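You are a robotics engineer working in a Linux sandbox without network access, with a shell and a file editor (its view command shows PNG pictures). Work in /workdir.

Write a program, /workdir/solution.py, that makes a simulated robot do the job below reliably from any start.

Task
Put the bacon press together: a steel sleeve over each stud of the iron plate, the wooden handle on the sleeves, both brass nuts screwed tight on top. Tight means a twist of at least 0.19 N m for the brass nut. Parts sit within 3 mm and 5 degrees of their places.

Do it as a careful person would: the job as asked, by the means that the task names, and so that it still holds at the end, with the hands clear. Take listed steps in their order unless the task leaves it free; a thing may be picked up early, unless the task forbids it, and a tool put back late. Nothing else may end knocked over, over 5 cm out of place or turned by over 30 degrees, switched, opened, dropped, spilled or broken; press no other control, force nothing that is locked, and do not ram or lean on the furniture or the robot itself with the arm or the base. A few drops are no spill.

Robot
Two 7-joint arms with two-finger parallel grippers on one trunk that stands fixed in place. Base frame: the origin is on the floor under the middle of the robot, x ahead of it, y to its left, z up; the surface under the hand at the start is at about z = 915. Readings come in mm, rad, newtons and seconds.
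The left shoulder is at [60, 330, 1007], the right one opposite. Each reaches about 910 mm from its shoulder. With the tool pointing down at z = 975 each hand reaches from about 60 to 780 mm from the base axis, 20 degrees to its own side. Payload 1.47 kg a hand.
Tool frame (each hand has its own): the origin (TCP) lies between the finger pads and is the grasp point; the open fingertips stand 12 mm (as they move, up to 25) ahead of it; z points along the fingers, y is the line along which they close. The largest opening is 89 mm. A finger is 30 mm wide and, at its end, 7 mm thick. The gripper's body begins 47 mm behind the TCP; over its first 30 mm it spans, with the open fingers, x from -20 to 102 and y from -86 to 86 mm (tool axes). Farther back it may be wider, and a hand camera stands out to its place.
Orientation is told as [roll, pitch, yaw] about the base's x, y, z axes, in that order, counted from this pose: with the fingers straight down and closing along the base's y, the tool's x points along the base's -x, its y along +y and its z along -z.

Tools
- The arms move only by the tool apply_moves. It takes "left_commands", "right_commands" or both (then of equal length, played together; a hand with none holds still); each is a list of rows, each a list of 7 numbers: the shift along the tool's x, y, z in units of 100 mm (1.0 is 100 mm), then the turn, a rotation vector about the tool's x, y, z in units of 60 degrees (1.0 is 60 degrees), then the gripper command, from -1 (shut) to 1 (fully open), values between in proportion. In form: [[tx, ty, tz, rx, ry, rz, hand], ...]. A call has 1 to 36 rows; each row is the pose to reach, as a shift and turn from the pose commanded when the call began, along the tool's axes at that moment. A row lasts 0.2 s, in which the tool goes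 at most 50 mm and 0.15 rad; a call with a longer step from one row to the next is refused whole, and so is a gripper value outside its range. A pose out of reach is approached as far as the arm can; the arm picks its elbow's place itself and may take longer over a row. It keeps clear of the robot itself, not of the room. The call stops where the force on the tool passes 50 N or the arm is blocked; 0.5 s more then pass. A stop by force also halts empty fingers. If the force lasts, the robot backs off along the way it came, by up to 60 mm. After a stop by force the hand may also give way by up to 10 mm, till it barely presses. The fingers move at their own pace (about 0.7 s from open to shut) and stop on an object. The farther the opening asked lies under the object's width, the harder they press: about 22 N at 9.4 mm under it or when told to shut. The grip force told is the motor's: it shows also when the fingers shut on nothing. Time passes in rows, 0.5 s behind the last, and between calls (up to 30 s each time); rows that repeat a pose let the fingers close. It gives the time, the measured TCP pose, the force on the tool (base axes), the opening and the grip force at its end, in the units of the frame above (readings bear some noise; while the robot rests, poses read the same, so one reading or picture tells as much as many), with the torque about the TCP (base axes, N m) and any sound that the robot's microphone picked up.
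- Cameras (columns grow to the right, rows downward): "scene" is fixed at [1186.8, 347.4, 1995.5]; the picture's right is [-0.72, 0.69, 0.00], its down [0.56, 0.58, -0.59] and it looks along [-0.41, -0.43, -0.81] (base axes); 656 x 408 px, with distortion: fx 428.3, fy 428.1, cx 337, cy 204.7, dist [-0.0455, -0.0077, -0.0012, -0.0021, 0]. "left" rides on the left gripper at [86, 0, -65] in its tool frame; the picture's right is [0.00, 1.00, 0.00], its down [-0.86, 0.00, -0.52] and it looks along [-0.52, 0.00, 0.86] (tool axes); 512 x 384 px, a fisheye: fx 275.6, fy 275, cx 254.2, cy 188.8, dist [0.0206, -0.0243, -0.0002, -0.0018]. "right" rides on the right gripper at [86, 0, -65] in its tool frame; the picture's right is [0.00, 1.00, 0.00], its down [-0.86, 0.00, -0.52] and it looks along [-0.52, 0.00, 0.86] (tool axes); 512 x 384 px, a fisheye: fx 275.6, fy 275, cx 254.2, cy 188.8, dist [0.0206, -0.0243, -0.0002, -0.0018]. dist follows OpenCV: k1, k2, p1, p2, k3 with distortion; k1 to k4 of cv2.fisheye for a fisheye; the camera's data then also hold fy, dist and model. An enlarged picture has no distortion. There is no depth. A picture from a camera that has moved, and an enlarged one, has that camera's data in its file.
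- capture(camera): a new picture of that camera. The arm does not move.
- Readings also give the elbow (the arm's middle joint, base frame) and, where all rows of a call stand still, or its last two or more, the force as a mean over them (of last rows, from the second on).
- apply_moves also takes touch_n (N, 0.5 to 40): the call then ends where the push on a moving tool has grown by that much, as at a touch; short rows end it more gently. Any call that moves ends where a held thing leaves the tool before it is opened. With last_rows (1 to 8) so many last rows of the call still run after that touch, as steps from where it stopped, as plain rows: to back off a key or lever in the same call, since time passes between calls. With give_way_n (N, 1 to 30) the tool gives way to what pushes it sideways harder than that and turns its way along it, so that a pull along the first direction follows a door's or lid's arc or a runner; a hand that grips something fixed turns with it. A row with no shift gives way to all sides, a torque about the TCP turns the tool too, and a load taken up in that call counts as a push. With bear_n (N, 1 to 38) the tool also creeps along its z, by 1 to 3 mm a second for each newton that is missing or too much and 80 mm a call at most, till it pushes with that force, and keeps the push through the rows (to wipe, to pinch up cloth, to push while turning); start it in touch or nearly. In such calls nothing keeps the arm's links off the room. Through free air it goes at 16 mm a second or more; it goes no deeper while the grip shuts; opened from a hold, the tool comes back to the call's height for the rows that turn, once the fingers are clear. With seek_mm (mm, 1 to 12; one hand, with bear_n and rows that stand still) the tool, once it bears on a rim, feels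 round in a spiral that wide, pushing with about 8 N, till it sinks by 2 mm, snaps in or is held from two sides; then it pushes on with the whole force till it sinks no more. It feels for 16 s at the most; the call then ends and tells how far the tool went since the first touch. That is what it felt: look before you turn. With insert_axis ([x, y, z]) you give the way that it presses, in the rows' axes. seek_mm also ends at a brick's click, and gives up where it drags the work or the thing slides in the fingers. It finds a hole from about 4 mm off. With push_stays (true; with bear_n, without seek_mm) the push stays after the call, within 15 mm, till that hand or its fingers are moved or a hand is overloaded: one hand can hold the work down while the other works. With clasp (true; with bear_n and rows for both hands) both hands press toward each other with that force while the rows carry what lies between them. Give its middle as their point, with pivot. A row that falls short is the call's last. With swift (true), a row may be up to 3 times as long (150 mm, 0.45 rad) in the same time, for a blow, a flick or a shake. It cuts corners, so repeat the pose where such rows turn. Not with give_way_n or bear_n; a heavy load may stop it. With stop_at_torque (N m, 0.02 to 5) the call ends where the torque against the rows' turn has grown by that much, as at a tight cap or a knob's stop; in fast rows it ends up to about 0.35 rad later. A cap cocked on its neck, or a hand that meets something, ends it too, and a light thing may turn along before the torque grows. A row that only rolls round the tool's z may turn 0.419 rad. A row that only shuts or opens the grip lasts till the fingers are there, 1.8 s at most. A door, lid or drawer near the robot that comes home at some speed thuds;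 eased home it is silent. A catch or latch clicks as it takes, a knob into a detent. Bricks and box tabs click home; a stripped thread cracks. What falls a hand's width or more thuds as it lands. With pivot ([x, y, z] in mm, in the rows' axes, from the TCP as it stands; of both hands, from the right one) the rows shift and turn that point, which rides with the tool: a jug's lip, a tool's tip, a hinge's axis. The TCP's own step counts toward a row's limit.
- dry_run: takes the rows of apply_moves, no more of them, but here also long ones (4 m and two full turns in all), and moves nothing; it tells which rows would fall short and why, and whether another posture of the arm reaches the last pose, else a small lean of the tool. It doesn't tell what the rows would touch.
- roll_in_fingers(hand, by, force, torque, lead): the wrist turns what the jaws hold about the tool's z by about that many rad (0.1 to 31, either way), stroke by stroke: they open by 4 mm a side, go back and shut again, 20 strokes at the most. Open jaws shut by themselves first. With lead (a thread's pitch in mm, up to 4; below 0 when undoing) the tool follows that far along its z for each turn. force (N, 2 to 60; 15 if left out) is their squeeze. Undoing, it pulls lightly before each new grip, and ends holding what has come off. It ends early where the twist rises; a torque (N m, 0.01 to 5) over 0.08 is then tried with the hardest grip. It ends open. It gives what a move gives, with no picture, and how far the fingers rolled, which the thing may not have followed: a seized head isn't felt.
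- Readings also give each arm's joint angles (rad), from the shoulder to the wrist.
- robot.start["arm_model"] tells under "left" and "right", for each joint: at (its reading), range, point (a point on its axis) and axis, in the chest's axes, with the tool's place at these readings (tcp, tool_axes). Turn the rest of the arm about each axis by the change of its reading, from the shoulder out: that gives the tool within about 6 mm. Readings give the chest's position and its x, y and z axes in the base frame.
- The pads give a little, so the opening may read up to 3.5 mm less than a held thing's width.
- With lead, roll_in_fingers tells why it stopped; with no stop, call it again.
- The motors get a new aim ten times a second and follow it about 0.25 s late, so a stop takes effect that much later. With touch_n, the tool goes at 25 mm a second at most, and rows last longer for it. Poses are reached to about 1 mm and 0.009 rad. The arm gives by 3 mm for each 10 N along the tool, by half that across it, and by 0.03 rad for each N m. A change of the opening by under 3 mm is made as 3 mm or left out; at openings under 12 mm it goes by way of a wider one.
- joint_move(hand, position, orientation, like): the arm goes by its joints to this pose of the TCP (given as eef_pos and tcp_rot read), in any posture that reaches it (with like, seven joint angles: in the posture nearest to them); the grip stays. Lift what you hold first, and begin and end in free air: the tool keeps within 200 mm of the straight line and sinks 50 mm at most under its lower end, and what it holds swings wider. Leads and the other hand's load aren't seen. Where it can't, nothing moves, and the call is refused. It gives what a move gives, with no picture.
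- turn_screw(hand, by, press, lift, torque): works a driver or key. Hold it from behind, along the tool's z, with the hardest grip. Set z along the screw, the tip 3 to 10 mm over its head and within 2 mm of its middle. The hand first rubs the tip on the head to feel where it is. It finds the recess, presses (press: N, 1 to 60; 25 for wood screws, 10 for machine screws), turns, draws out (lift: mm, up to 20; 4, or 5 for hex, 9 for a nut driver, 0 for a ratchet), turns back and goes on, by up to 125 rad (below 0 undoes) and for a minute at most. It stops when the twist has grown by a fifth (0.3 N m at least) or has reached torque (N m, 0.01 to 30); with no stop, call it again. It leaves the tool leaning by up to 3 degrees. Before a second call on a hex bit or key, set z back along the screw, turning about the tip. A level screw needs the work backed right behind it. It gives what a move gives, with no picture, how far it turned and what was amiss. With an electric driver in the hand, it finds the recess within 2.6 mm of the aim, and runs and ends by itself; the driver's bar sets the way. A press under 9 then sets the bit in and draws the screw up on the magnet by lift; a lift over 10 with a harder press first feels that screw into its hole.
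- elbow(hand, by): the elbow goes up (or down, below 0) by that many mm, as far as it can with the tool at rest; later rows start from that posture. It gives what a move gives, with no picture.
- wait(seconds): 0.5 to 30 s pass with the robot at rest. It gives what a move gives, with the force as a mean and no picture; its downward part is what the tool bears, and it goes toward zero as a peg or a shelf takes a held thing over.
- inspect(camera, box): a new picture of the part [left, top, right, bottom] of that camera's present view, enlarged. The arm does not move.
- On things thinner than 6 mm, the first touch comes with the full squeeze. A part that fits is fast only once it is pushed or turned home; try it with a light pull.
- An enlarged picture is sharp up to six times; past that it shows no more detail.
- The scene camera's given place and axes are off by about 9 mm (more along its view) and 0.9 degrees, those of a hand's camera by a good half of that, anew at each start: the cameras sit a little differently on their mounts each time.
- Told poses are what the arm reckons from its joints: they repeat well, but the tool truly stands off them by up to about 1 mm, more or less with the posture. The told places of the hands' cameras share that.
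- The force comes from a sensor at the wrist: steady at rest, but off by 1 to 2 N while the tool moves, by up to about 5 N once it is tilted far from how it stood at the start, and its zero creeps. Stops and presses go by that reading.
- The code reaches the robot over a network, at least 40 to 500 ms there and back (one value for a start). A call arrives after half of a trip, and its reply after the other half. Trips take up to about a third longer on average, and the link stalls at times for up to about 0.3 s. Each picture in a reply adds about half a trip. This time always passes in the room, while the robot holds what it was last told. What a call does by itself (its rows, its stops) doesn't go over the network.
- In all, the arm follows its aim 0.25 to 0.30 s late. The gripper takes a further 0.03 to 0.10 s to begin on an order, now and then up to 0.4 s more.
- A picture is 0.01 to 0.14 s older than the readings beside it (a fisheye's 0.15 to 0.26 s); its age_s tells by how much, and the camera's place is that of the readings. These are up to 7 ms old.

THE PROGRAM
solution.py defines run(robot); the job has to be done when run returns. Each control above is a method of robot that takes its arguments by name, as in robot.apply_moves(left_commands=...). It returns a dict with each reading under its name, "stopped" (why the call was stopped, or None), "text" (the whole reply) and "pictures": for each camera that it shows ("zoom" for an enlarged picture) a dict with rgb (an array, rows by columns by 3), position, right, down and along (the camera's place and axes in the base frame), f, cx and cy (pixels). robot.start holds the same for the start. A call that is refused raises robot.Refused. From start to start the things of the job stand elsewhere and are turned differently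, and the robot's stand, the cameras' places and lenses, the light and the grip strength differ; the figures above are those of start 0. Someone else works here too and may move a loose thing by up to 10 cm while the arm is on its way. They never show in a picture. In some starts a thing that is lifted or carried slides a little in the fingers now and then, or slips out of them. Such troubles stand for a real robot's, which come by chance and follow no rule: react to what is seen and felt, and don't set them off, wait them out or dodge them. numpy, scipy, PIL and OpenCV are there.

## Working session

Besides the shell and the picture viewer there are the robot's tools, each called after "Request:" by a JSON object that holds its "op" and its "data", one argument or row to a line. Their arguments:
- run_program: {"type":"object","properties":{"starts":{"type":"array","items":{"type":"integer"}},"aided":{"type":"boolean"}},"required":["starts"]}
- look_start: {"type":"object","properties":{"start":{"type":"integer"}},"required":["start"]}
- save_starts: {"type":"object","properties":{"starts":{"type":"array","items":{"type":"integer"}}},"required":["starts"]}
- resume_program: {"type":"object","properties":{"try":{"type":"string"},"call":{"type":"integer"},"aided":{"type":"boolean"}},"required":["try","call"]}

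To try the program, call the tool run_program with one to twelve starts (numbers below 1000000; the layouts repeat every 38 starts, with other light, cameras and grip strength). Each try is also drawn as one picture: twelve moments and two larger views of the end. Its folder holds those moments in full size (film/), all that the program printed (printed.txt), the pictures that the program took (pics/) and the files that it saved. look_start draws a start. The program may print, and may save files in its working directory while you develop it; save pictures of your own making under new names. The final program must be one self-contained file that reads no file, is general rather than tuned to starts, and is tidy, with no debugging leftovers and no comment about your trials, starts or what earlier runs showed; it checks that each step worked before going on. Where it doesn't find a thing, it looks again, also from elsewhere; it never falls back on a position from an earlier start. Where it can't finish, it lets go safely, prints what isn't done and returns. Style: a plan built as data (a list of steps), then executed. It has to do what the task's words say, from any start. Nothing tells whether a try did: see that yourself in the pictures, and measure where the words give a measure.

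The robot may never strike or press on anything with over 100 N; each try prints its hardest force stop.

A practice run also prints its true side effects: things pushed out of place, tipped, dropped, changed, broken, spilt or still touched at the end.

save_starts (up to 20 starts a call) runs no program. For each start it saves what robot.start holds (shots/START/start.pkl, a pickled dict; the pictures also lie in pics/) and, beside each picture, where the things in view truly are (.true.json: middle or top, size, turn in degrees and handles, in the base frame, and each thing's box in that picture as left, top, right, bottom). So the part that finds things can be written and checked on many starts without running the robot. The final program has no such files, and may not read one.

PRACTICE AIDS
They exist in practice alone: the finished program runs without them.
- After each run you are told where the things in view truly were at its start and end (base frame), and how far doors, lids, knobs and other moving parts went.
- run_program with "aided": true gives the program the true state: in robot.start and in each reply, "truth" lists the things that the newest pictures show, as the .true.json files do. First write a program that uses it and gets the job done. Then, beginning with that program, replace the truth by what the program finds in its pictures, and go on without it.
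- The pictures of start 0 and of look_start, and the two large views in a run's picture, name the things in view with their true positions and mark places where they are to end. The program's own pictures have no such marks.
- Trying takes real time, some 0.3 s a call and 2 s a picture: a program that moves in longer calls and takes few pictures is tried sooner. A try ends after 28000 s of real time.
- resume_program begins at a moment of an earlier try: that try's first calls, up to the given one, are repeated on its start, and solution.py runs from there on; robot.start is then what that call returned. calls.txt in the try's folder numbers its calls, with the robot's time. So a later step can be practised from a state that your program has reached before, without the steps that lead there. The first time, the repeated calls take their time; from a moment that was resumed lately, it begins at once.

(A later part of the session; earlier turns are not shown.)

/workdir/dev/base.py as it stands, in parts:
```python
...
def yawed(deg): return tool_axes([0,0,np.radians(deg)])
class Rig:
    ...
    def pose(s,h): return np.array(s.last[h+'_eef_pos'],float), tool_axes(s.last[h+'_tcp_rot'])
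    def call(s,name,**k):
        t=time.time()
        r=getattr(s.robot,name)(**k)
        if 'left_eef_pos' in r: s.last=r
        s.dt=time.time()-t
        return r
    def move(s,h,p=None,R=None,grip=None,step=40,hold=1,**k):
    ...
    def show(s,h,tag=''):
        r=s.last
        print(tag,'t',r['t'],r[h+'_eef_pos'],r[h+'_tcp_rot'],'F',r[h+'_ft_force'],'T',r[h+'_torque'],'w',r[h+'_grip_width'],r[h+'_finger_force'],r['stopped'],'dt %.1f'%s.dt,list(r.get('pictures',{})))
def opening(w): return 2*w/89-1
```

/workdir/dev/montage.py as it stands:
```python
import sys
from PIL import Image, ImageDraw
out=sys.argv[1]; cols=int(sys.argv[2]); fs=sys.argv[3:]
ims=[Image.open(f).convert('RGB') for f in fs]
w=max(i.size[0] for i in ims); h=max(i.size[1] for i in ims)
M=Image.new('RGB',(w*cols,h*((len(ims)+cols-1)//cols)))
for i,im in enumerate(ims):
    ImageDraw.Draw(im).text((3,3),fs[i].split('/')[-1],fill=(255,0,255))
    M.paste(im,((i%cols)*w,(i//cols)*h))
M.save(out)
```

View /tmp/a.png

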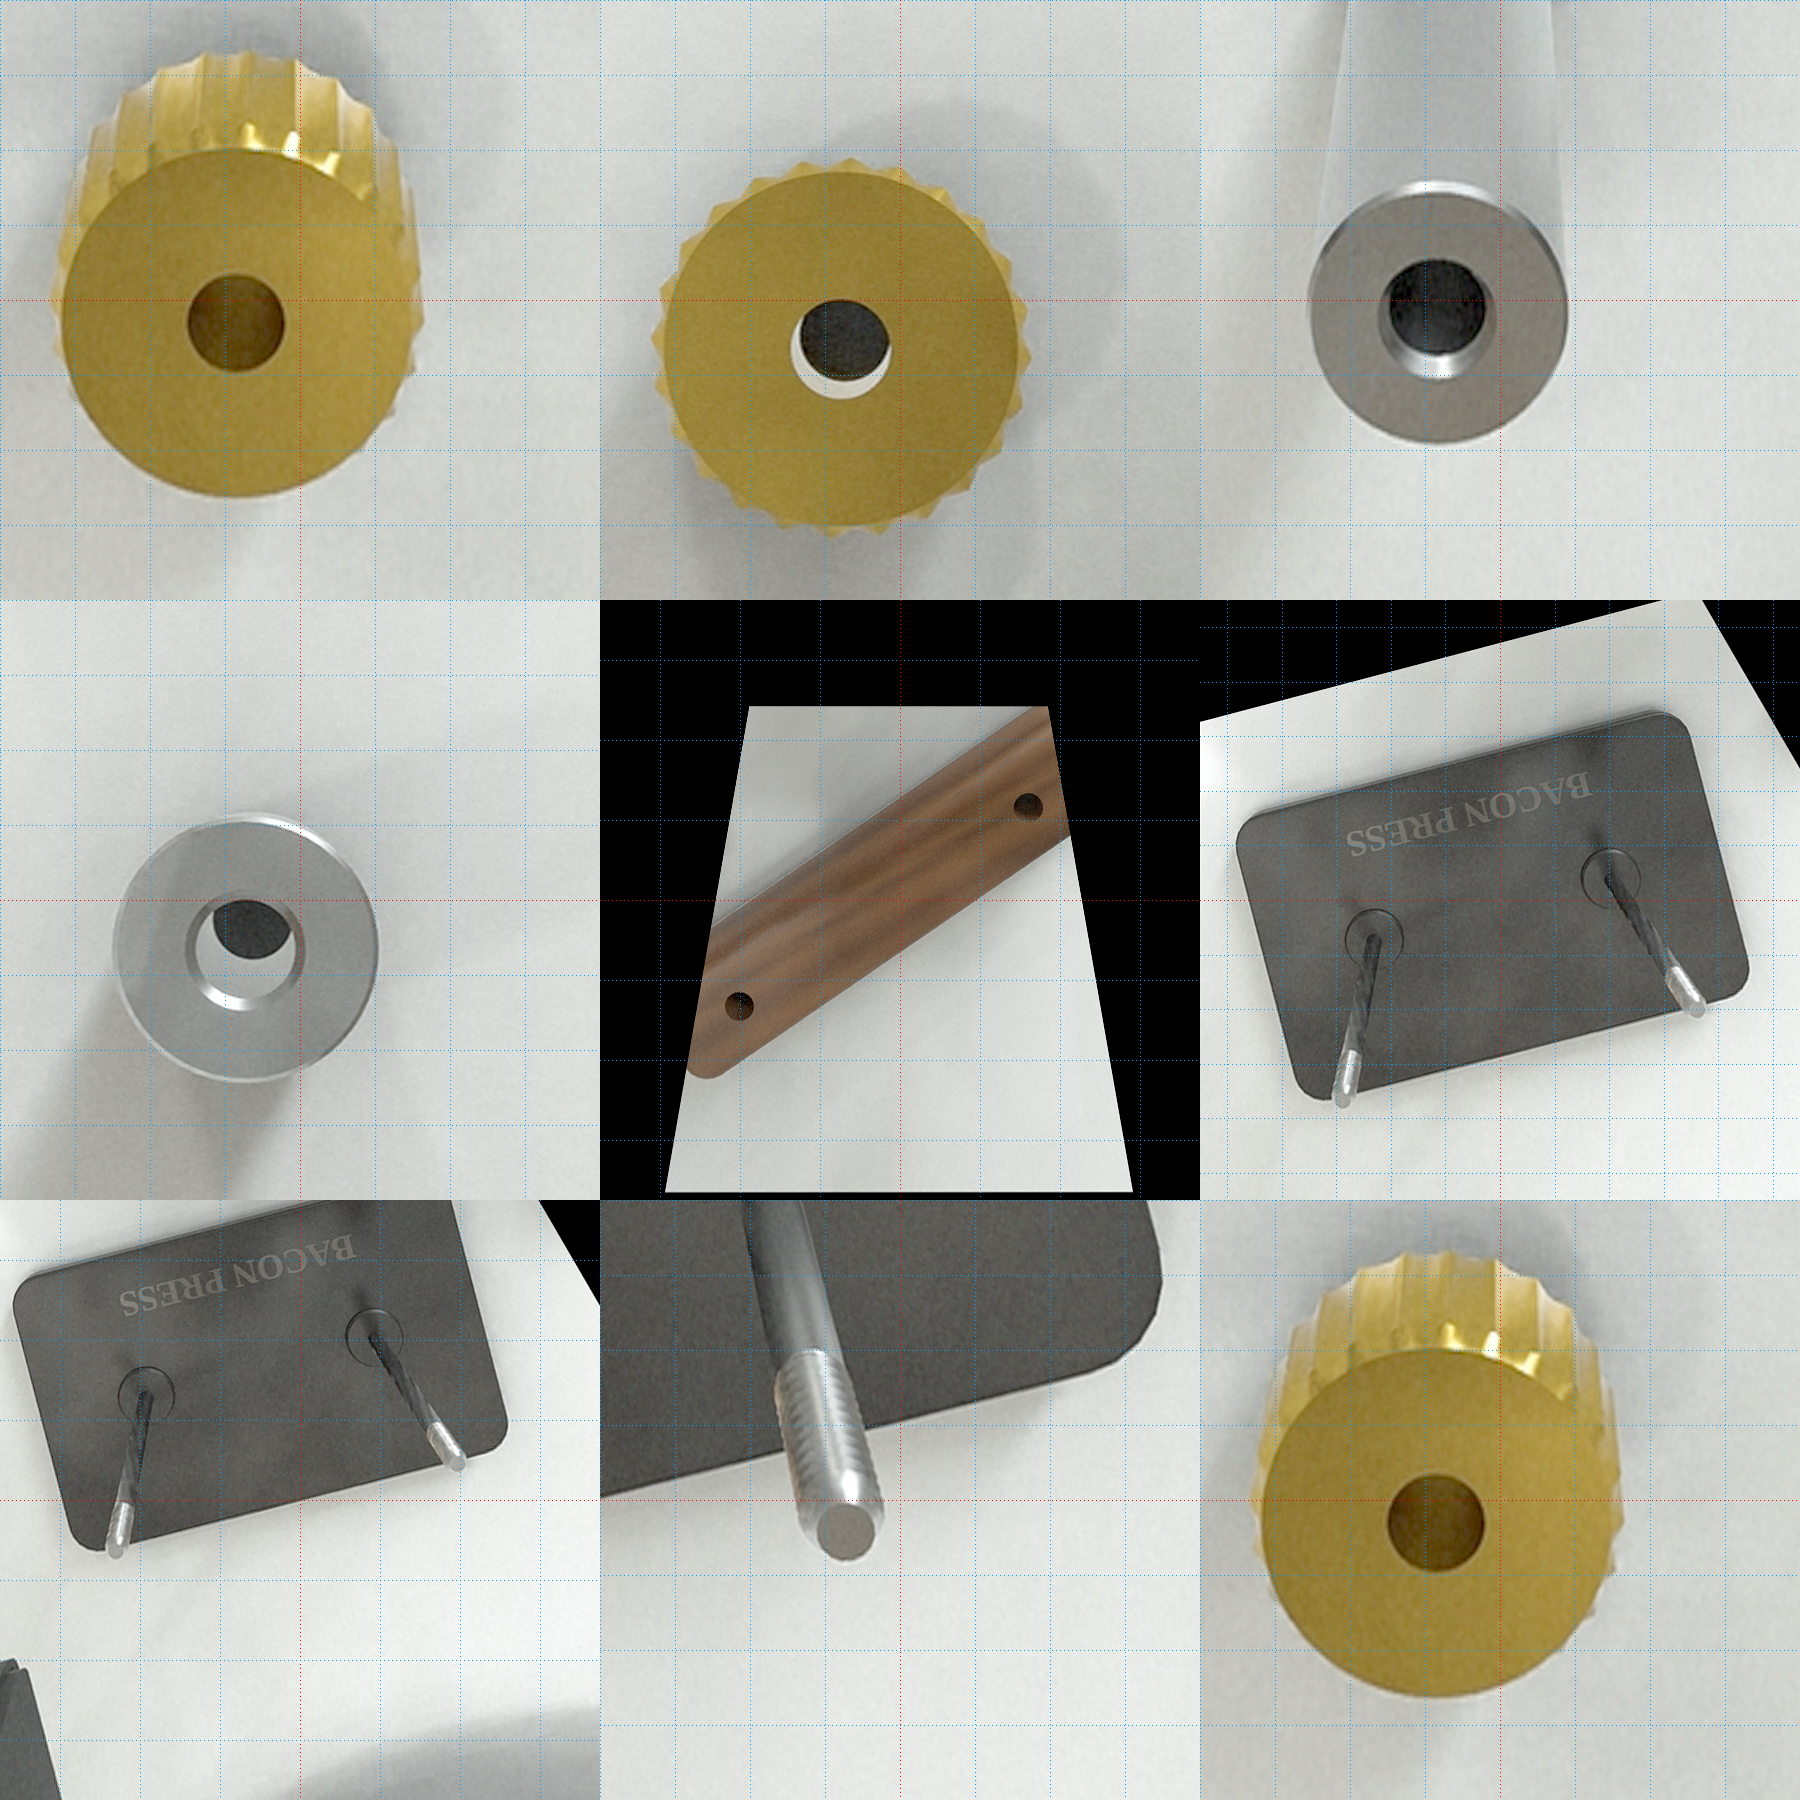

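```bash
cd /workdir && cat > dev/e2.py <<'EOF'
def run(robot):
    g=Rig(robot); h='left'
    th=robot.start['truth']
    def get(n): return [t for t in th if t['name']==n]
    pl=get('cast iron press plate')[0]; P=np.array(pl['centre']); yaw=pl['yaw']+90
    u=np.array([-np.sin(np.radians(yaw)),np.cos(np.radians(yaw)),0])
    def fine(p,R):
        g.move(h,p,R)
        g.move(h,p,R); g.show(h,'fine')
    def zoom(box=[184,200,324,340]): g.call('inspect',camera=h,box=box)
    g.move('right',[330,-330,1200])
    g.move(h,[560,190,970],yawed(0))
    for w in [89,60,40,32,26,18,0]:
        g.move(h,[560,190,946],yawed(0),grip=opening(w),hold=4)
        g.move(h,[560,190,920],step=2,touch_n=3); g.show(h,f'touch {w}')
        g.move(h,[560,190,950])
    c=np.array(get('steel sleeve')[1]['centre'])
    g.move(h,[560,190,1000],grip=opening(40))
    g.move(h,[c[0],c[1],1000],yawed(yaw)); 
    fine([c[0],c[1],956],yawed(yaw)); zoom()
    g.move(h,grip=-1,hold=3); g.show(h,'grip'); zoom()
    g.move(h,[c[0],c[1],1050]); g.show(h,'lift'); zoom(); g.call('capture',camera=h)
    S=P+44*u
    fine([S[0],S[1],992+41+6],yawed(yaw)); zoom()
    g.move(h,[S[0],S[1],992+41-10],step=1,touch_n=3); g.show(h,'touch'); print(g.last['text']); zoom()
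    r=g.call('apply_moves',left_commands=[[0,0,0,0,0,0,-1]]*3,bear_n=8,seek_mm=3); g.show(h,'seek'); print(r['text']); zoom()
EOF
cat dev/base.py dev/e2.py > solution.py
```

```text
(no output)
```

Request:
{"op": "run_program", "data": {
  "starts": [0],
  "aided": true
}}

```text
start 0: the program ran to its end; ended at 76 s after 40 calls; force stops 0; side effects: press plate is still touched; picture: runs/005_start0/film.png
truly, at the start (base frame, mm): cast iron press plate middle [560.0, 4.0, 954.0], turned -75.0 degrees; steel sleeve middle [611.0, -143.0, 933.0], turned -43.0 degrees; steel sleeve middle [552.0, 309.0, 933.0], turned -112.0 degrees; wooden press handle middle [430.0, 188.0, 924.0], turned -55.0 degrees; brass nut middle [422.0, 1.0, 922.0], turned -161.0 degrees; brass nut middle [557.0, -210.0, 922.0], turned 96.0 degrees
truly, at the end (base frame, mm): cast iron press plate middle [560.0, 4.0, 954.0], turned -75.0 degrees; steel sleeve middle [611.0, -143.0, 933.0], turned -43.0 degrees; steel sleeve middle [572.0, 315.0, 923.0], turned -119.0 degrees; wooden press handle middle [430.0, 188.0, 924.0], turned -55.0 degrees; brass nut middle [422.0, 1.0, 922.0], turned -161.0 degrees; brass nut middle [557.0, -210.0, 922.0], turned 96.0 degrees; serving platter middle [830.0, 140.0, 929.0], turned -90.0 degrees
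l got dt 2.4 []
fine t 45.0 [552.4, 309.5, 956.2] [0.002, 0.0, 0.258] F [-0.1, 0.0, 0.0] T [0.01, -0.02, -0.02] w 40.0 0.0 None dt 0.9 []
grip t 47.3 [553.1, 308.6, 956.1] [0.002, 0.0, 0.258] F [0.0, -0.2, -0.1] T [0.04, -0.02, 0.0] w 17.6 21.7 None dt 2.1 []
lift t 49.0 [550.7, 308.9, 1049.7] [0.002, 0.0, 0.258] F [-0.1, -0.2, -0.2] T [0.02, -0.01, 0.0] w 0.0 18.1 stopped in row 4 (left hand): the held thing left the tool; the commanded pose is now the measured one dt 1.9 []
fine t 53.1 [548.4, 46.3, 1039.1] [-0.005, -0.004, 0.267] F [0.0, -0.2, -0.1] T [0.03, 0.0, 0.0] w 0.0 17.7 None dt 1.3 []
touch t 57.8 [548.3, 46.5, 1023.5] [-0.005, -0.004, 0.267] F [0.0, 0.0, 0.0] T [0.0, 0.0, 0.0] w 0.0 17.5 None dt 4.7 []
t: 57.8
left_eef_pos: [548.3, 46.5, 1023.5]
left_tcp_rot: [-0.005, -0.004, 0.267]
left_ft_force: [0.0, 0.0, 0.0]
left_torque: [0.0, 0.0, 0.0]
left_grip_width: 0.0
left_finger_force: 17.5
left_joint angles: [1.105, 0.372, -0.723, 1.497, 0.25, 1.36, -2.51]
left_elbow: [155.0, 218.0, 1266.1]
right_eef_pos: [329.6, -330.0, 1199.6]
right_tcp_rot: [0.0, 0.002, 0.0]
right_ft_force: [0.1, 0.2, 0.2]
right_torque: [-0.02, 0.01, 0.0]
right_grip_width: 88.8
right_finger_force: 0.0
right_joint angles: [0.845, -0.691, -0.435, 1.864, -0.288, 1.909, -2.737]
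right_elbow: [-22.9, -457.0, 1262.9]
left joints allow a turn about the tool's z of: [0.524, -5.934]
chest position: [-0.1, -0.1, 1006.9]
chest axes: [[1.0, 0.0, 0.0], [0.0, 1.0, 0.0], [0.0, 0.0, 1.0]]
seek t 75.9 [548.0, 43.1, 1016.6] [-0.003, -0.009, 0.27] F [1.6, 3.9, 8.7] T [0.09, -0.06, 0.0] w 0.0 17.9 None dt 22.6 []
t: 75.9
left_eef_pos: [548.0, 43.1, 1016.6]
left_tcp_rot: [-0.003, -0.009, 0.27]
left_ft_force: [1.6, 3.9, 8.7]
left_mean force: [1.16, 2.9, 7.57]
left_torque: [0.09, -0.06, 0.0]
left_grip_width: 0.0
left_finger_force: 17.9
left_joint angles: [1.096, 0.37, -0.698, 1.513, 0.239, 1.337, -2.492]
left_elbow: [156.1, 218.0, 1265.8]
right_eef_pos: [329.5, -329.9, 1199.6]
right_tcp_rot: [0.0, 0.002, 0.0]
right_ft_force: [0.1, 0.4, 0.2]
right_mean force: [0.08, 0.3, 0.21]
right_torque: [-0.05, 0.01, -0.01]
right_grip_width: 88.8
right_finger_force: 0.0
right_joint angles: [0.845, -0.691, -0.435, 1.864, -0.288, 1.909, -2.737]
right_elbow: [-22.9, -457.0, 1262.9]
left joints allow a turn about the tool's z of: [0.524, -5.934]
the left tool went since the first touch: [-1.0, -3.7, -0.1]
chest position: [-0.2, -0.0, 1006.9]
chest axes: [[1.0, 0.0, 0.0001], [0.0, 1.0, -0.0001], [-0.0001, 0.0001, 1.0]]
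```

```bash
cd /workdir; grep -E '^(touch|fine|grip|lift)' runs/005_start0/printed.txt | cut -c1-250; python3 dev/montage.py /tmp/a.png 3 runs/005_start0/pics/0[1-9]*.png; ls runs/005_start0/pics
```

```text
touch 89 t 9.7 [560.2, 190.3, 927.6] [0.002, 0.0, 0.0] F [0.2, 0.0, 0.4] T [-0.02, 0.02, 0.01] w 88.8 0.0 stopped in row 12 (left hand): the force on the tool changed by as much as was asked; the commanded pose now lies on the row's line, as far alon
touch 60 t 14.8 [560.2, 189.1, 936.5] [-0.003, 0.005, 0.0] F [-0.2, 0.0, 0.7] T [0.03, 0.01, 0.01] w 60.0 0.6 stopped in row 7 (left hand): the force on the tool changed by as much as was asked; the commanded pose now lies on the row's line, as far a
touch 40 t 19.4 [559.7, 189.6, 939.4] [0.002, 0.0, 0.0] F [0.3, -0.1, 0.1] T [0.02, 0.03, 0.0] w 40.0 0.0 stopped in row 5 (left hand): the force on the tool changed by as much as was asked; the commanded pose now lies on the row's line, as far along
touch 32 t 24.2 [560.5, 189.8, 940.2] [0.002, 0.0, 0.0] F [0.0, -0.2, 0.2] T [0.03, 0.0, 0.0] w 32.0 0.1 stopped in row 5 (left hand): the force on the tool changed by as much as was asked; the commanded pose now lies on the row's line, as far along 
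touch 26 t 28.8 [560.3, 190.4, 940.6] [-0.005, 0.003, 0.0] F [-0.2, 0.0, 0.2] T [0.01, -0.02, 0.0] w 26.0 0.1 stopped in row 5 (left hand): the force on the tool changed by as much as was asked; the commanded pose now lies on the row's line, as far a
touch 18 t 33.5 [560.3, 189.3, 940.2] [0.002, -0.002, 0.0] F [-0.2, 0.0, 0.4] T [0.03, 0.01, -0.01] w 18.0 0.1 stopped in row 5 (left hand): the force on the tool changed by as much as was asked; the commanded pose now lies on the row's line, as far 
touch 0 t 38.3 [560.3, 189.6, 939.6] [0.002, -0.002, 0.0] F [-0.2, -0.1, 0.3] T [0.03, 0.0, 0.0] w 0.0 18.3 stopped in row 6 (left hand): the force on the tool changed by as much as was asked; the commanded pose now lies on the row's line, as far alo
fine t 45.0 [552.4, 309.5, 956.2] [0.002, 0.0, 0.258] F [-0.1, 0.0, 0.0] T [0.01, -0.02, -0.02] w 40.0 0.0 None dt 0.9 []
grip t 47.3 [553.1, 308.6, 956.1] [0.002, 0.0, 0.258] F [0.0, -0.2, -0.1] T [0.04, -0.02, 0.0] w 17.6 21.7 None dt 2.1 []
lift t 49.0 [550.7, 308.9, 1049.7] [0.002, 0.0, 0.258] F [-0.1, -0.2, -0.2] T [0.02, -0.01, 0.0] w 0.0 18.1 stopped in row 4 (left hand): the held thing left the tool; the commanded pose is now the measured one dt 1.9 []
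fine t 53.1 [548.4, 46.3, 1039.1] [-0.005, -0.004, 0.267] F [0.0, -0.2, -0.1] T [0.03, 0.0, 0.0] w 0.0 17.7 None dt 1.3 []
touch t 57.8 [548.3, 46.5, 1023.5] [-0.005, -0.004, 0.267] F [0.0, 0.0, 0.0] T [0.0, 0.0, 0.0] w 0.0 17.5 None dt 4.7 []
000_left.json
000_left.png
000_right.json
000_right.png
000_scene.json
000_scene.png
035_zoom.json
035_zoom.png
037_zoom.json
037_zoom.png
040_zoom.json
040_zoom.png
041_left.json
041_left.png
044_zoom.json
044_zoom.png
047_zoom.json
047_zoom.png
050_zoom.json
050_zoom.png
```

View /tmp/a.png

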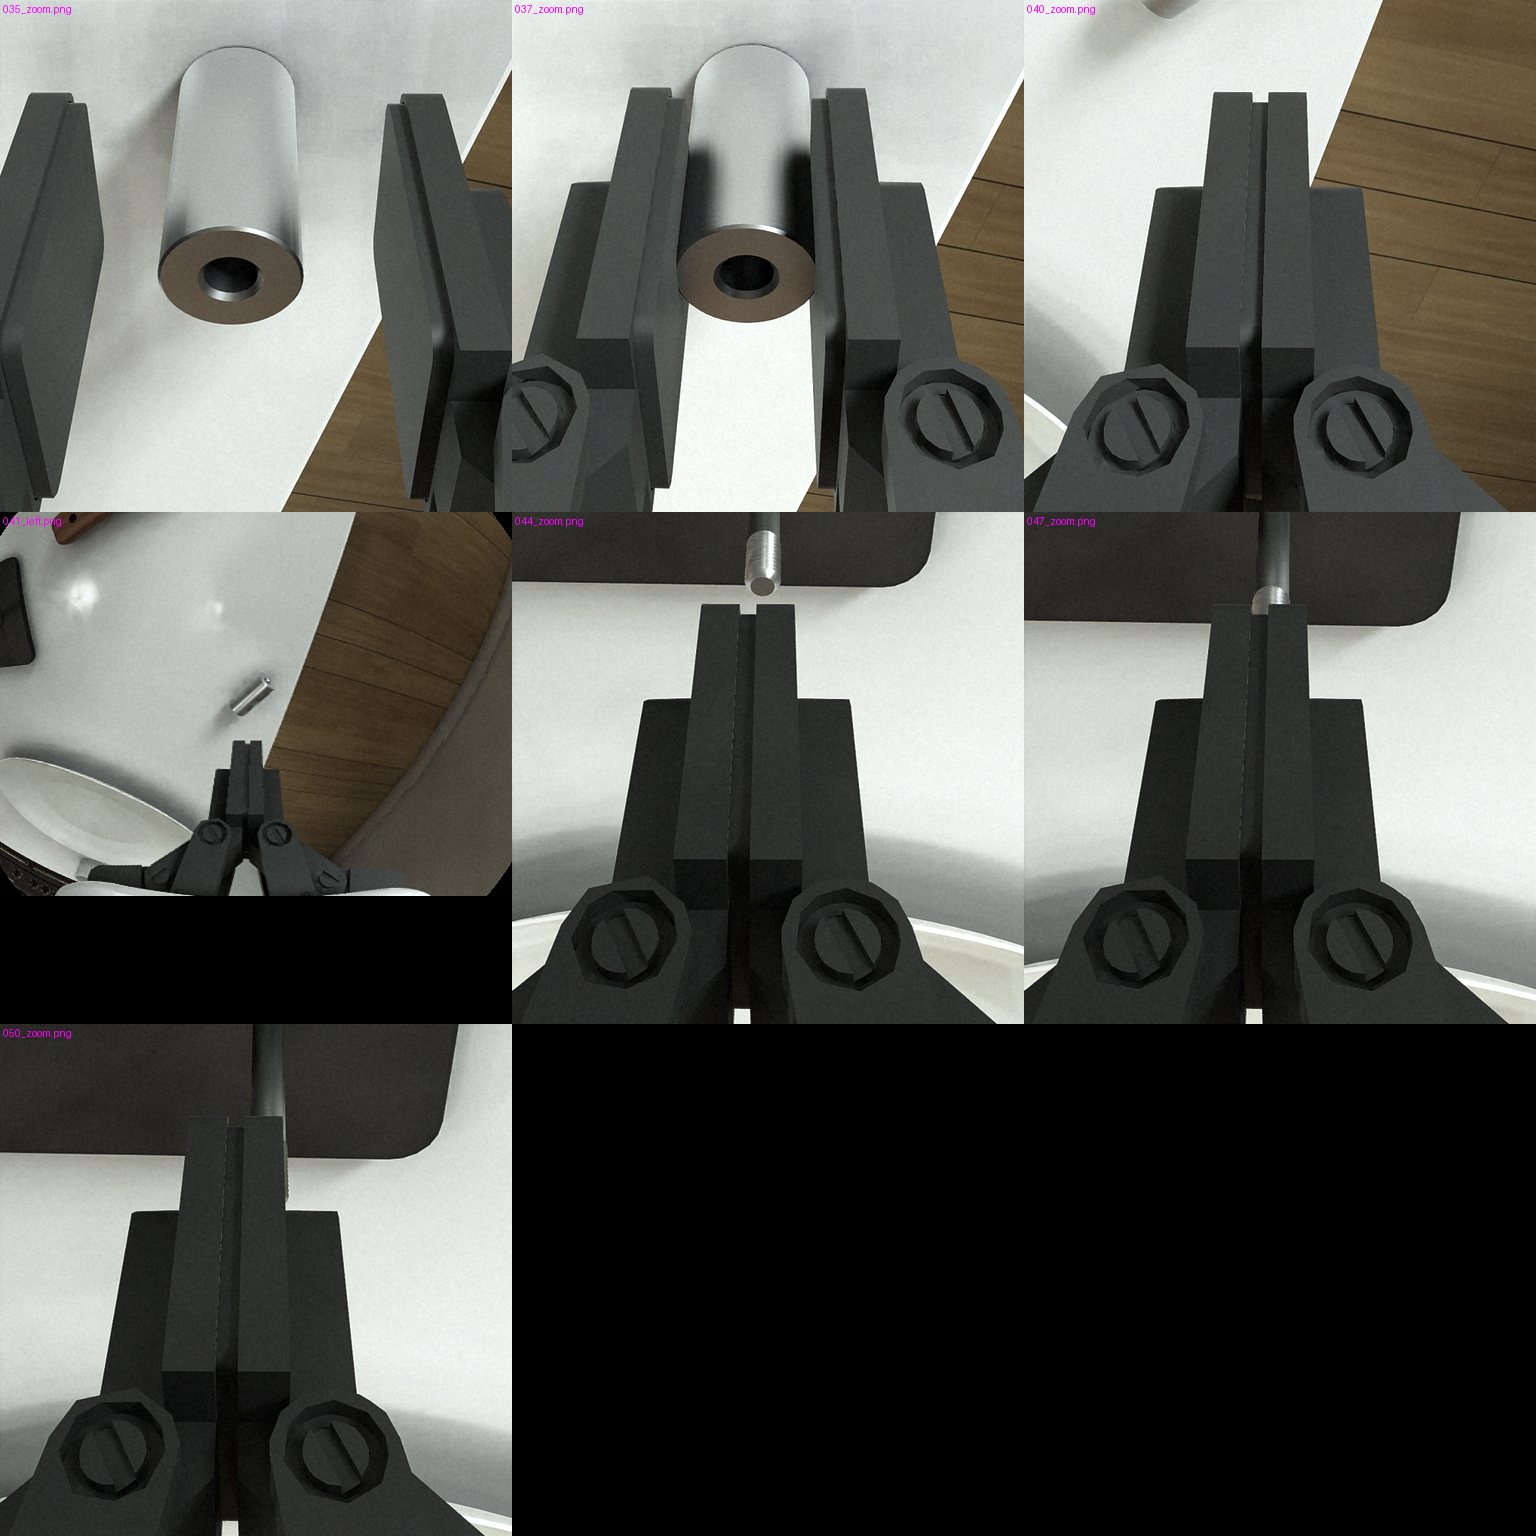

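View /workdir/runs/005_start0/film.png

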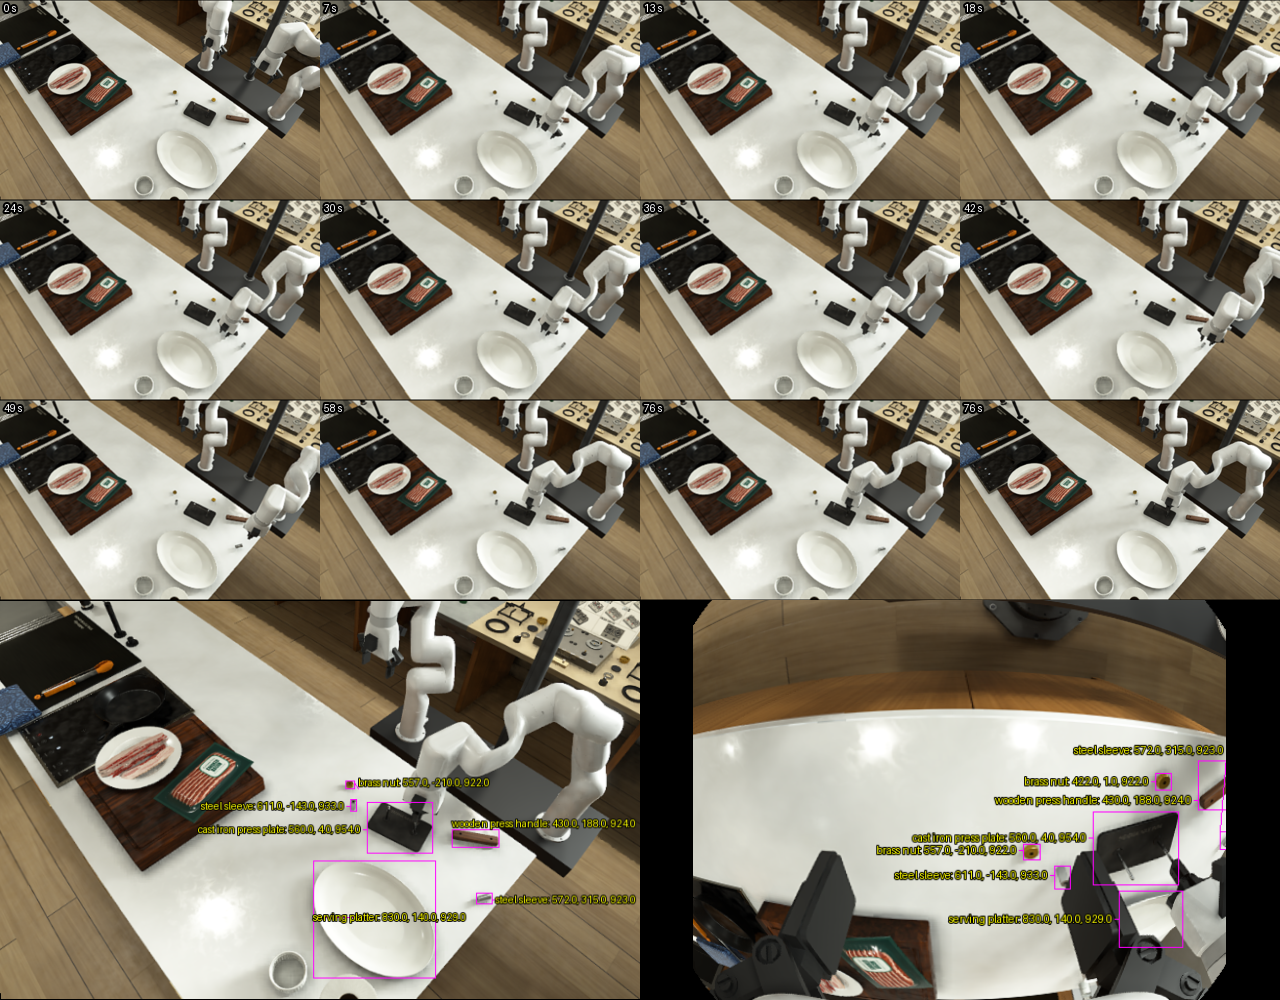

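```bash
cd /workdir && cat > dev/e3.py <<'EOF'
def run(robot):
    g=Rig(robot)
    th=robot.start['truth']
    def get(n): return [t for t in th if t['name']==n]
    pl=get('cast iron press plate')[0]; P=np.array(pl['centre']); yaw=pl['yaw']+90
    u=np.array([-np.sin(np.radians(yaw)),np.cos(np.radians(yaw)),0])
    def fine(h,p,R):
        g.move(h,p,R)
        g.move(h,p,R); g.show(h,'fine')
    def zoom(h,box=[184,200,324,340]): g.call('inspect',camera=h,box=box)
    def extra(r): print('   >',[l for l in r['text'].split('\n') if not any(l.startswith(k) for k in ('t:','left_','right_','chest'))])
    park={'left':[330,330,1200],'right':[330,-330,1200]}
    g.move('right',park['right']); g.move('left',park['left'])
    def fetch(h,c,y,zg,w,z=1050):
        g.move(h,[c[0],c[1],1080],yawed(y),grip=opening(w))
        fine(h,[c[0],c[1],zg],yawed(y))
        g.move(h,grip=-1,hold=3); g.show(h,'grip'); zoom(h)
        g.move(h,[c[0],c[1],z],step=15); g.show(h,'lift')
        return g.last[h+'_grip_width']>10
    for i in (0,1):
        c=get('steel sleeve')[i]['centre']; h='left' if c[1]>0 else 'right'; y=20 if h=='left' else -20
        if not fetch(h,c,y,956,40): return
        S=P+44*u*(1 if i else -1)
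        fine(h,[S[0],S[1],992+41+6],yawed(y)); zoom(h)
        g.move(h,[S[0],S[1],992+41-10],step=1,touch_n=3); g.show(h,'touch')
        r=g.call('apply_moves',**{h+'_commands':[[0,0,0,0,0,0,-1]]*3},bear_n=8,seek_mm=3); g.show(h,'seek'); extra(r); zoom(h)
        p,R=g.pose(h)
        g.move(h,[p[0],p[1],955],step=4,touch_n=8); g.show(h,'down')
        g.move(h,grip=opening(36),hold=3); g.show(h,'open')
        g.move(h,[p[0],p[1],1080]); g.move(h,park[h],yawed(0))
    t=get('wooden press handle')[0]; h='left'
    if not fetch(h,t['centre'],t['yaw']+180,942,50): return
    g.call('capture',camera=h)
    fine(h,[P[0],P[1],992+27+5],yawed(yaw+90)); g.call('capture',camera=h); zoom(h,[154,100,354,384])
    g.move(h,[P[0],P[1],992+27-6],step=1,touch_n=3); g.show(h,'touch')
    r=g.call('apply_moves',**{h+'_commands':[[0,0,0,0,0,0,-1]]*3},bear_n=8,seek_mm=3); g.show(h,'seek'); extra(r); zoom(h,[154,100,354,384])
    p,R=g.pose(h)
    g.move(h,[p[0],p[1],980],step=4,touch_n=8); g.show(h,'down')
    g.move(h,grip=opening(50),hold=3); g.show(h,'open')
    g.move(h,[p[0],p[1],1080]); g.call('capture',camera=h); g.move(h,park[h],yawed(0))
    c=get('brass nut')[0]['centre']; h='left' if c[1]>0 else 'right'; y=20 if h=='left' else -20
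    if not fetch(h,c,y,942,44): return
    S=P-44*u
    fine(h,[S[0],S[1],992+27+5],yawed(y)); zoom(h)
    g.move(h,[S[0],S[1],992+27-10],step=1,touch_n=3); g.show(h,'touch'); zoom(h)
    r=g.call('apply_moves',**{h+'_commands':[[0,0,0,0,0,0,-1]]*3},bear_n=8,seek_mm=3); g.show(h,'seek'); extra(r); zoom(h)
EOF
cat dev/base.py dev/e3.py > solution.py
```

```text
(no output)
```

Request:
{"op": "run_program", "data": {
  "starts": [1,3],
  "aided": true
}}

```text
start 1: the program crashed; ended at 16 s after 12 calls; force stops 0; side effects: press sleeve is still touched; picture: runs/006_start1/film.png
truly, at the start (base frame, mm): cast iron press plate middle [634.0, -55.0, 954.0], turned -83.0 degrees; steel sleeve middle [540.0, 14.0, 933.0], turned -92.0 degrees; steel sleeve middle [454.0, -87.0, 933.0], turned 131.0 degrees; wooden press handle middle [509.0, 136.0, 924.0], turned -54.0 degrees; brass nut middle [494.0, -146.0, 922.0], turned 24.0 degrees; brass nut middle [469.0, -36.0, 922.0], turned -115.0 degrees
truly, at the end (base frame, mm): cast iron press plate middle [634.0, -55.0, 954.0], turned -83.0 degrees; steel sleeve middle [599.0, -53.0, 1020.0], turned -93.0 degrees; steel sleeve middle [454.0, -87.0, 933.0], turned 131.0 degrees; wooden press handle middle [509.0, 136.0, 924.0], turned -54.0 degrees; brass nut middle [494.0, -146.0, 922.0], turned 24.0 degrees; brass nut middle [469.0, -36.0, 922.0], turned -115.0 degrees; serving platter middle [880.0, 40.0, 929.0], turned -90.0 degrees
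fine t 9.3 [540.6, 13.9, 956.0] [0.0, 0.002, 0.354] F [0.1, 0.3, 0.1] T [-0.04, 0.01, 0.0] w 39.5 0.1 None dt 1.1 []
grip t 11.1 [540.5, 13.9, 956.2] [-0.007, -0.003, 0.354] F [0.4, 0.1, 1.0] T [-0.03, 0.04, 0.0] w 16.3 27.4 None dt 3.6 []
lift t 13.4 [539.9, 13.6, 1050.1] [-0.002, 0.0, 0.354] F [0.2, -0.4, -0.4] T [0.05, 0.03, -0.01] w 16.3 27.4 None dt 5.0 []
fine t 15.7 [598.9, -53.0, 1042.5] [0.0, -0.007, 0.346] F [-0.2, -0.3, -0.1] T [0.05, -0.02, 0.0] w 16.3 27.8 None dt 1.5 []
Traceback (most recent call last):
  File "solution.py", line 53, in run
    g.move(h,[S[0],S[1],992+41-10],step=1,touch_n=3); g.show(h,'touch')
    ~~~~~~^^^^^^^^^^^^^^^^^^^^^^^^^^^^^^^^^^^^^^^^^^
  File "solution.py", line 24, in move
    return s.call('apply_moves',**{h+'_commands':[[float(x) for x in r] for r in rows]},**k)
           ~~~~~~^^^^^^^^^^^^^^^^^^^^^^^^^^^^^^^^^^^^^^^^^^^^^^^^^^^^^^^^^^^^^^^^^^^^^^^^^^^
  File "solution.py", line 12, in call
    r=getattr(s.robot,name)(**k)
Refused: the rows must be a list of 1 to 36 entries

start 3: the program ran to its end; ended at 16 s after 8 calls; force stops 0; side effects: none; picture: runs/006_start3/film.png
truly, at the start (base frame, mm): cast iron press plate middle [590.0, -43.0, 954.0], turned -89.0 degrees; steel sleeve middle [483.0, -140.0, 933.0], turned -106.0 degrees; steel sleeve middle [470.0, -65.0, 933.0], turned 173.0 degrees; wooden press handle middle [607.0, 188.0, 924.0], turned -98.0 degrees; brass nut middle [615.0, -217.0, 922.0], turned 100.0 degrees; brass nut middle [495.0, -273.0, 922.0], turned -88.0 degrees
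truly, at the end (base frame, mm): cast iron press plate middle [590.0, -43.0, 954.0], turned -89.0 degrees; steel sleeve middle [483.0, -141.0, 933.0], turned -71.0 degrees; steel sleeve middle [470.0, -65.0, 933.0], turned 173.0 degrees; wooden press handle middle [607.0, 188.0, 924.0], turned -98.0 degrees; brass nut middle [615.0, -217.0, 922.0], turned 100.0 degrees; brass nut middle [495.0, -273.0, 922.0], turned -88.0 degrees; serving platter middle [830.0, 90.0, 929.0], turned -90.0 degrees
fine t 10.1 [483.8, -140.3, 956.1] [-0.003, 0.0, -0.349] F [0.3, 0.1, -0.1] T [-0.01, 0.04, 0.0] w 39.6 0.1 None dt 1.4 []
grip t 12.1 [483.7, -140.2, 956.2] [-0.002, 0.0, -0.349] F [0.4, 0.2, 0.0] T [0.0, 0.05, 0.0] w 18.0 27.6 None dt 2.4 []
lift t 15.3 [482.4, -140.2, 1050.3] [-0.002, 0.0, -0.349] F [0.1, 0.0, 0.0] T [0.01, 0.01, -0.01] w 0.0 22.5 stopped in row 8 (right hand): the held thing left the tool; the commanded pose is now the measured one dt 4.6 []
```

```bash
cd /workdir && cat runs/006_start3/calls.txt; cat > dev/e4.py <<'EOF'
def run(robot):
    g=Rig(robot); h='right'; g.grip[h]=-1
    def zoom(h,box=[184,200,324,340]): g.call('inspect',camera=h,box=box)
    p,R=g.pose(h)
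    for dz in [3,6,10,15,20,30,45,60,90]:
        g.move(h,p+[0,0,dz],R,step=15); g.show(h,f'lift {dz}')
        r=g.call('inspect',camera=h,box=[184,200,324,340])
        print([ (t['centre'],t['yaw'],t['tilt']) for t in r['truth'] if 'sleeve' in t['name']])
        if g.last[h+'_grip_width']<5: break
EOF
cat dev/base.py dev/e4.py > solution.py
```

```text
1 1.6 s apply_moves
2 4.0 s apply_moves
3 6.7 s apply_moves
4 8.7 s apply_moves
5 10.1 s apply_moves
6 12.1 s apply_moves
7 12.6 s inspect
8 15.3 s apply_moves
```

Request:
{"op": "resume_program", "data": {
  "try": "runs/006_start3",
  "call": 6,
  "aided": true
}}

```text
start 3: the program ran to its end; ended at 32 s after 18 calls; force stops 0; side effects: none; picture: runs/007_start3/film.png
truly, at the start (base frame, mm): cast iron press plate middle [590.0, -43.0, 954.0], turned -89.0 degrees; steel sleeve middle [483.0, -140.0, 933.0], turned -106.0 degrees; steel sleeve middle [470.0, -65.0, 933.0], turned 173.0 degrees; wooden press handle middle [607.0, 188.0, 924.0], turned -98.0 degrees; brass nut middle [615.0, -217.0, 922.0], turned 100.0 degrees; brass nut middle [495.0, -273.0, 922.0], turned -88.0 degrees
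truly, at the end (base frame, mm): cast iron press plate middle [590.0, -43.0, 954.0], turned -89.0 degrees; steel sleeve middle [483.0, -141.0, 933.0], turned -74.0 degrees; steel sleeve middle [470.0, -65.0, 933.0], turned 173.0 degrees; wooden press handle middle [607.0, 188.0, 924.0], turned -98.0 degrees; brass nut middle [615.0, -217.0, 922.0], turned 100.0 degrees; brass nut middle [495.0, -273.0, 922.0], turned -88.0 degrees; serving platter middle [830.0, 90.0, 929.0], turned -90.0 degrees
lift 3 t 13.6 [483.3, -140.4, 959.3] [-0.002, 0.0, -0.349] F [0.2, 0.0, -0.6] T [-0.01, 0.02, -0.01] w 18.0 27.6 None dt 2.3 []
[([483.0, -141.0, 936.0], -106.0, 0), ([470.0, -65.0, 933.0], 173.0, 0)]
lift 6 t 15.7 [484.1, -139.9, 962.1] [-0.003, 0.0, -0.349] F [0.1, 0.0, -0.6] T [0.0, 0.0, -0.01] w 18.0 27.7 None dt 2.5 []
[([484.0, -141.0, 939.0], -106.0, 0), ([470.0, -65.0, 933.0], 173.0, 0)]
lift 10 t 17.9 [483.1, -140.3, 966.5] [-0.002, 0.0, -0.349] F [0.4, -0.2, -0.5] T [0.04, 0.07, -0.01] w 18.0 28.1 None dt 2.7 []
[([483.0, -141.0, 943.0], -106.0, 0), ([470.0, -65.0, 933.0], 173.0, 0)]
lift 15 t 20.1 [483.8, -139.9, 971.3] [-0.002, 0.0, -0.349] F [0.2, 0.1, -0.6] T [-0.02, 0.03, -0.01] w 18.0 28.2 None dt 2.8 []
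[([484.0, -141.0, 948.0], -106.0, 0), ([470.0, -65.0, 933.0], 173.0, 0)]
lift 20 t 22.3 [483.5, -140.1, 976.5] [-0.002, 0.0, -0.349] F [0.7, 0.2, -0.7] T [-0.04, 0.11, -0.01] w 18.0 28.3 None dt 2.9 []
[([483.0, -141.0, 953.0], -106.0, 0), ([470.0, -65.0, 933.0], 173.0, 0)]
lift 30 t 24.4 [484.1, -141.1, 985.8] [-0.002, 0.0, -0.349] F [0.2, 0.2, -0.5] T [-0.03, 0.03, -0.01] w 18.0 28.1 None dt 2.5 []
[([484.0, -142.0, 962.0], -106.0, 0), ([470.0, -65.0, 933.0], 173.0, 0)]
lift 45 t 26.6 [483.2, -140.4, 1001.4] [-0.002, 0.0, -0.349] F [0.2, -0.1, -0.3] T [0.01, 0.03, -0.01] w 18.0 27.9 None dt 2.7 []
[([483.0, -141.0, 978.0], -106.0, 0), ([470.0, -65.0, 933.0], 173.0, 0)]
lift 60 t 28.8 [483.3, -140.1, 1016.0] [-0.003, 0.0, -0.349] F [0.3, 0.0, -0.3] T [0.0, 0.04, -0.01] w 18.0 27.6 None dt 2.4 []
[([483.0, -141.0, 993.0], -106.0, 0), ([470.0, -65.0, 933.0], 173.0, 0)]
lift 90 t 31.1 [483.7, -141.0, 1045.4] [-0.003, 0.0, -0.349] F [0.1, -0.1, -0.4] T [0.01, 0.02, 0.0] w 0.0 22.5 stopped in row 4 (right hand): the held thing left the tool; the commanded pose is now the measured one dt 2.5 []
[([483.0, -141.0, 933.0], -74.0, 0), ([470.0, -65.0, 933.0], 173.0, 0)]
```

```bash
cd /workdir && python3 - <<'EOF'
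s=open('dev/e3.py').read()
s=s.replace("""    def fetch(h,c,y,zg,w,z=1050):
""","""    def fetch(h,c,y,zg,w,z=1050):
        if fetch1(h,c,y,zg,w,z): return True
        r=g.call('capture',camera='scene')
        t=min(r['truth'],key=lambda t:np.linalg.norm(np.array(t['centre'])-c)); print('DROPPED',t)
        if t['tilt']>5: return False
        return fetch1(h,t['centre'],y if 'handle' not in t['name'] else t['yaw']+180,zg,w,z)
    def fetch1(h,c,y,zg,w,z=1050):
""").replace("step=4,touch_n=8","step=3,touch_n=8")
open('dev/e3.py','w').write(s)
EOF
cat dev/base.py dev/e3.py > solution.py
```

```text
(no output)
```

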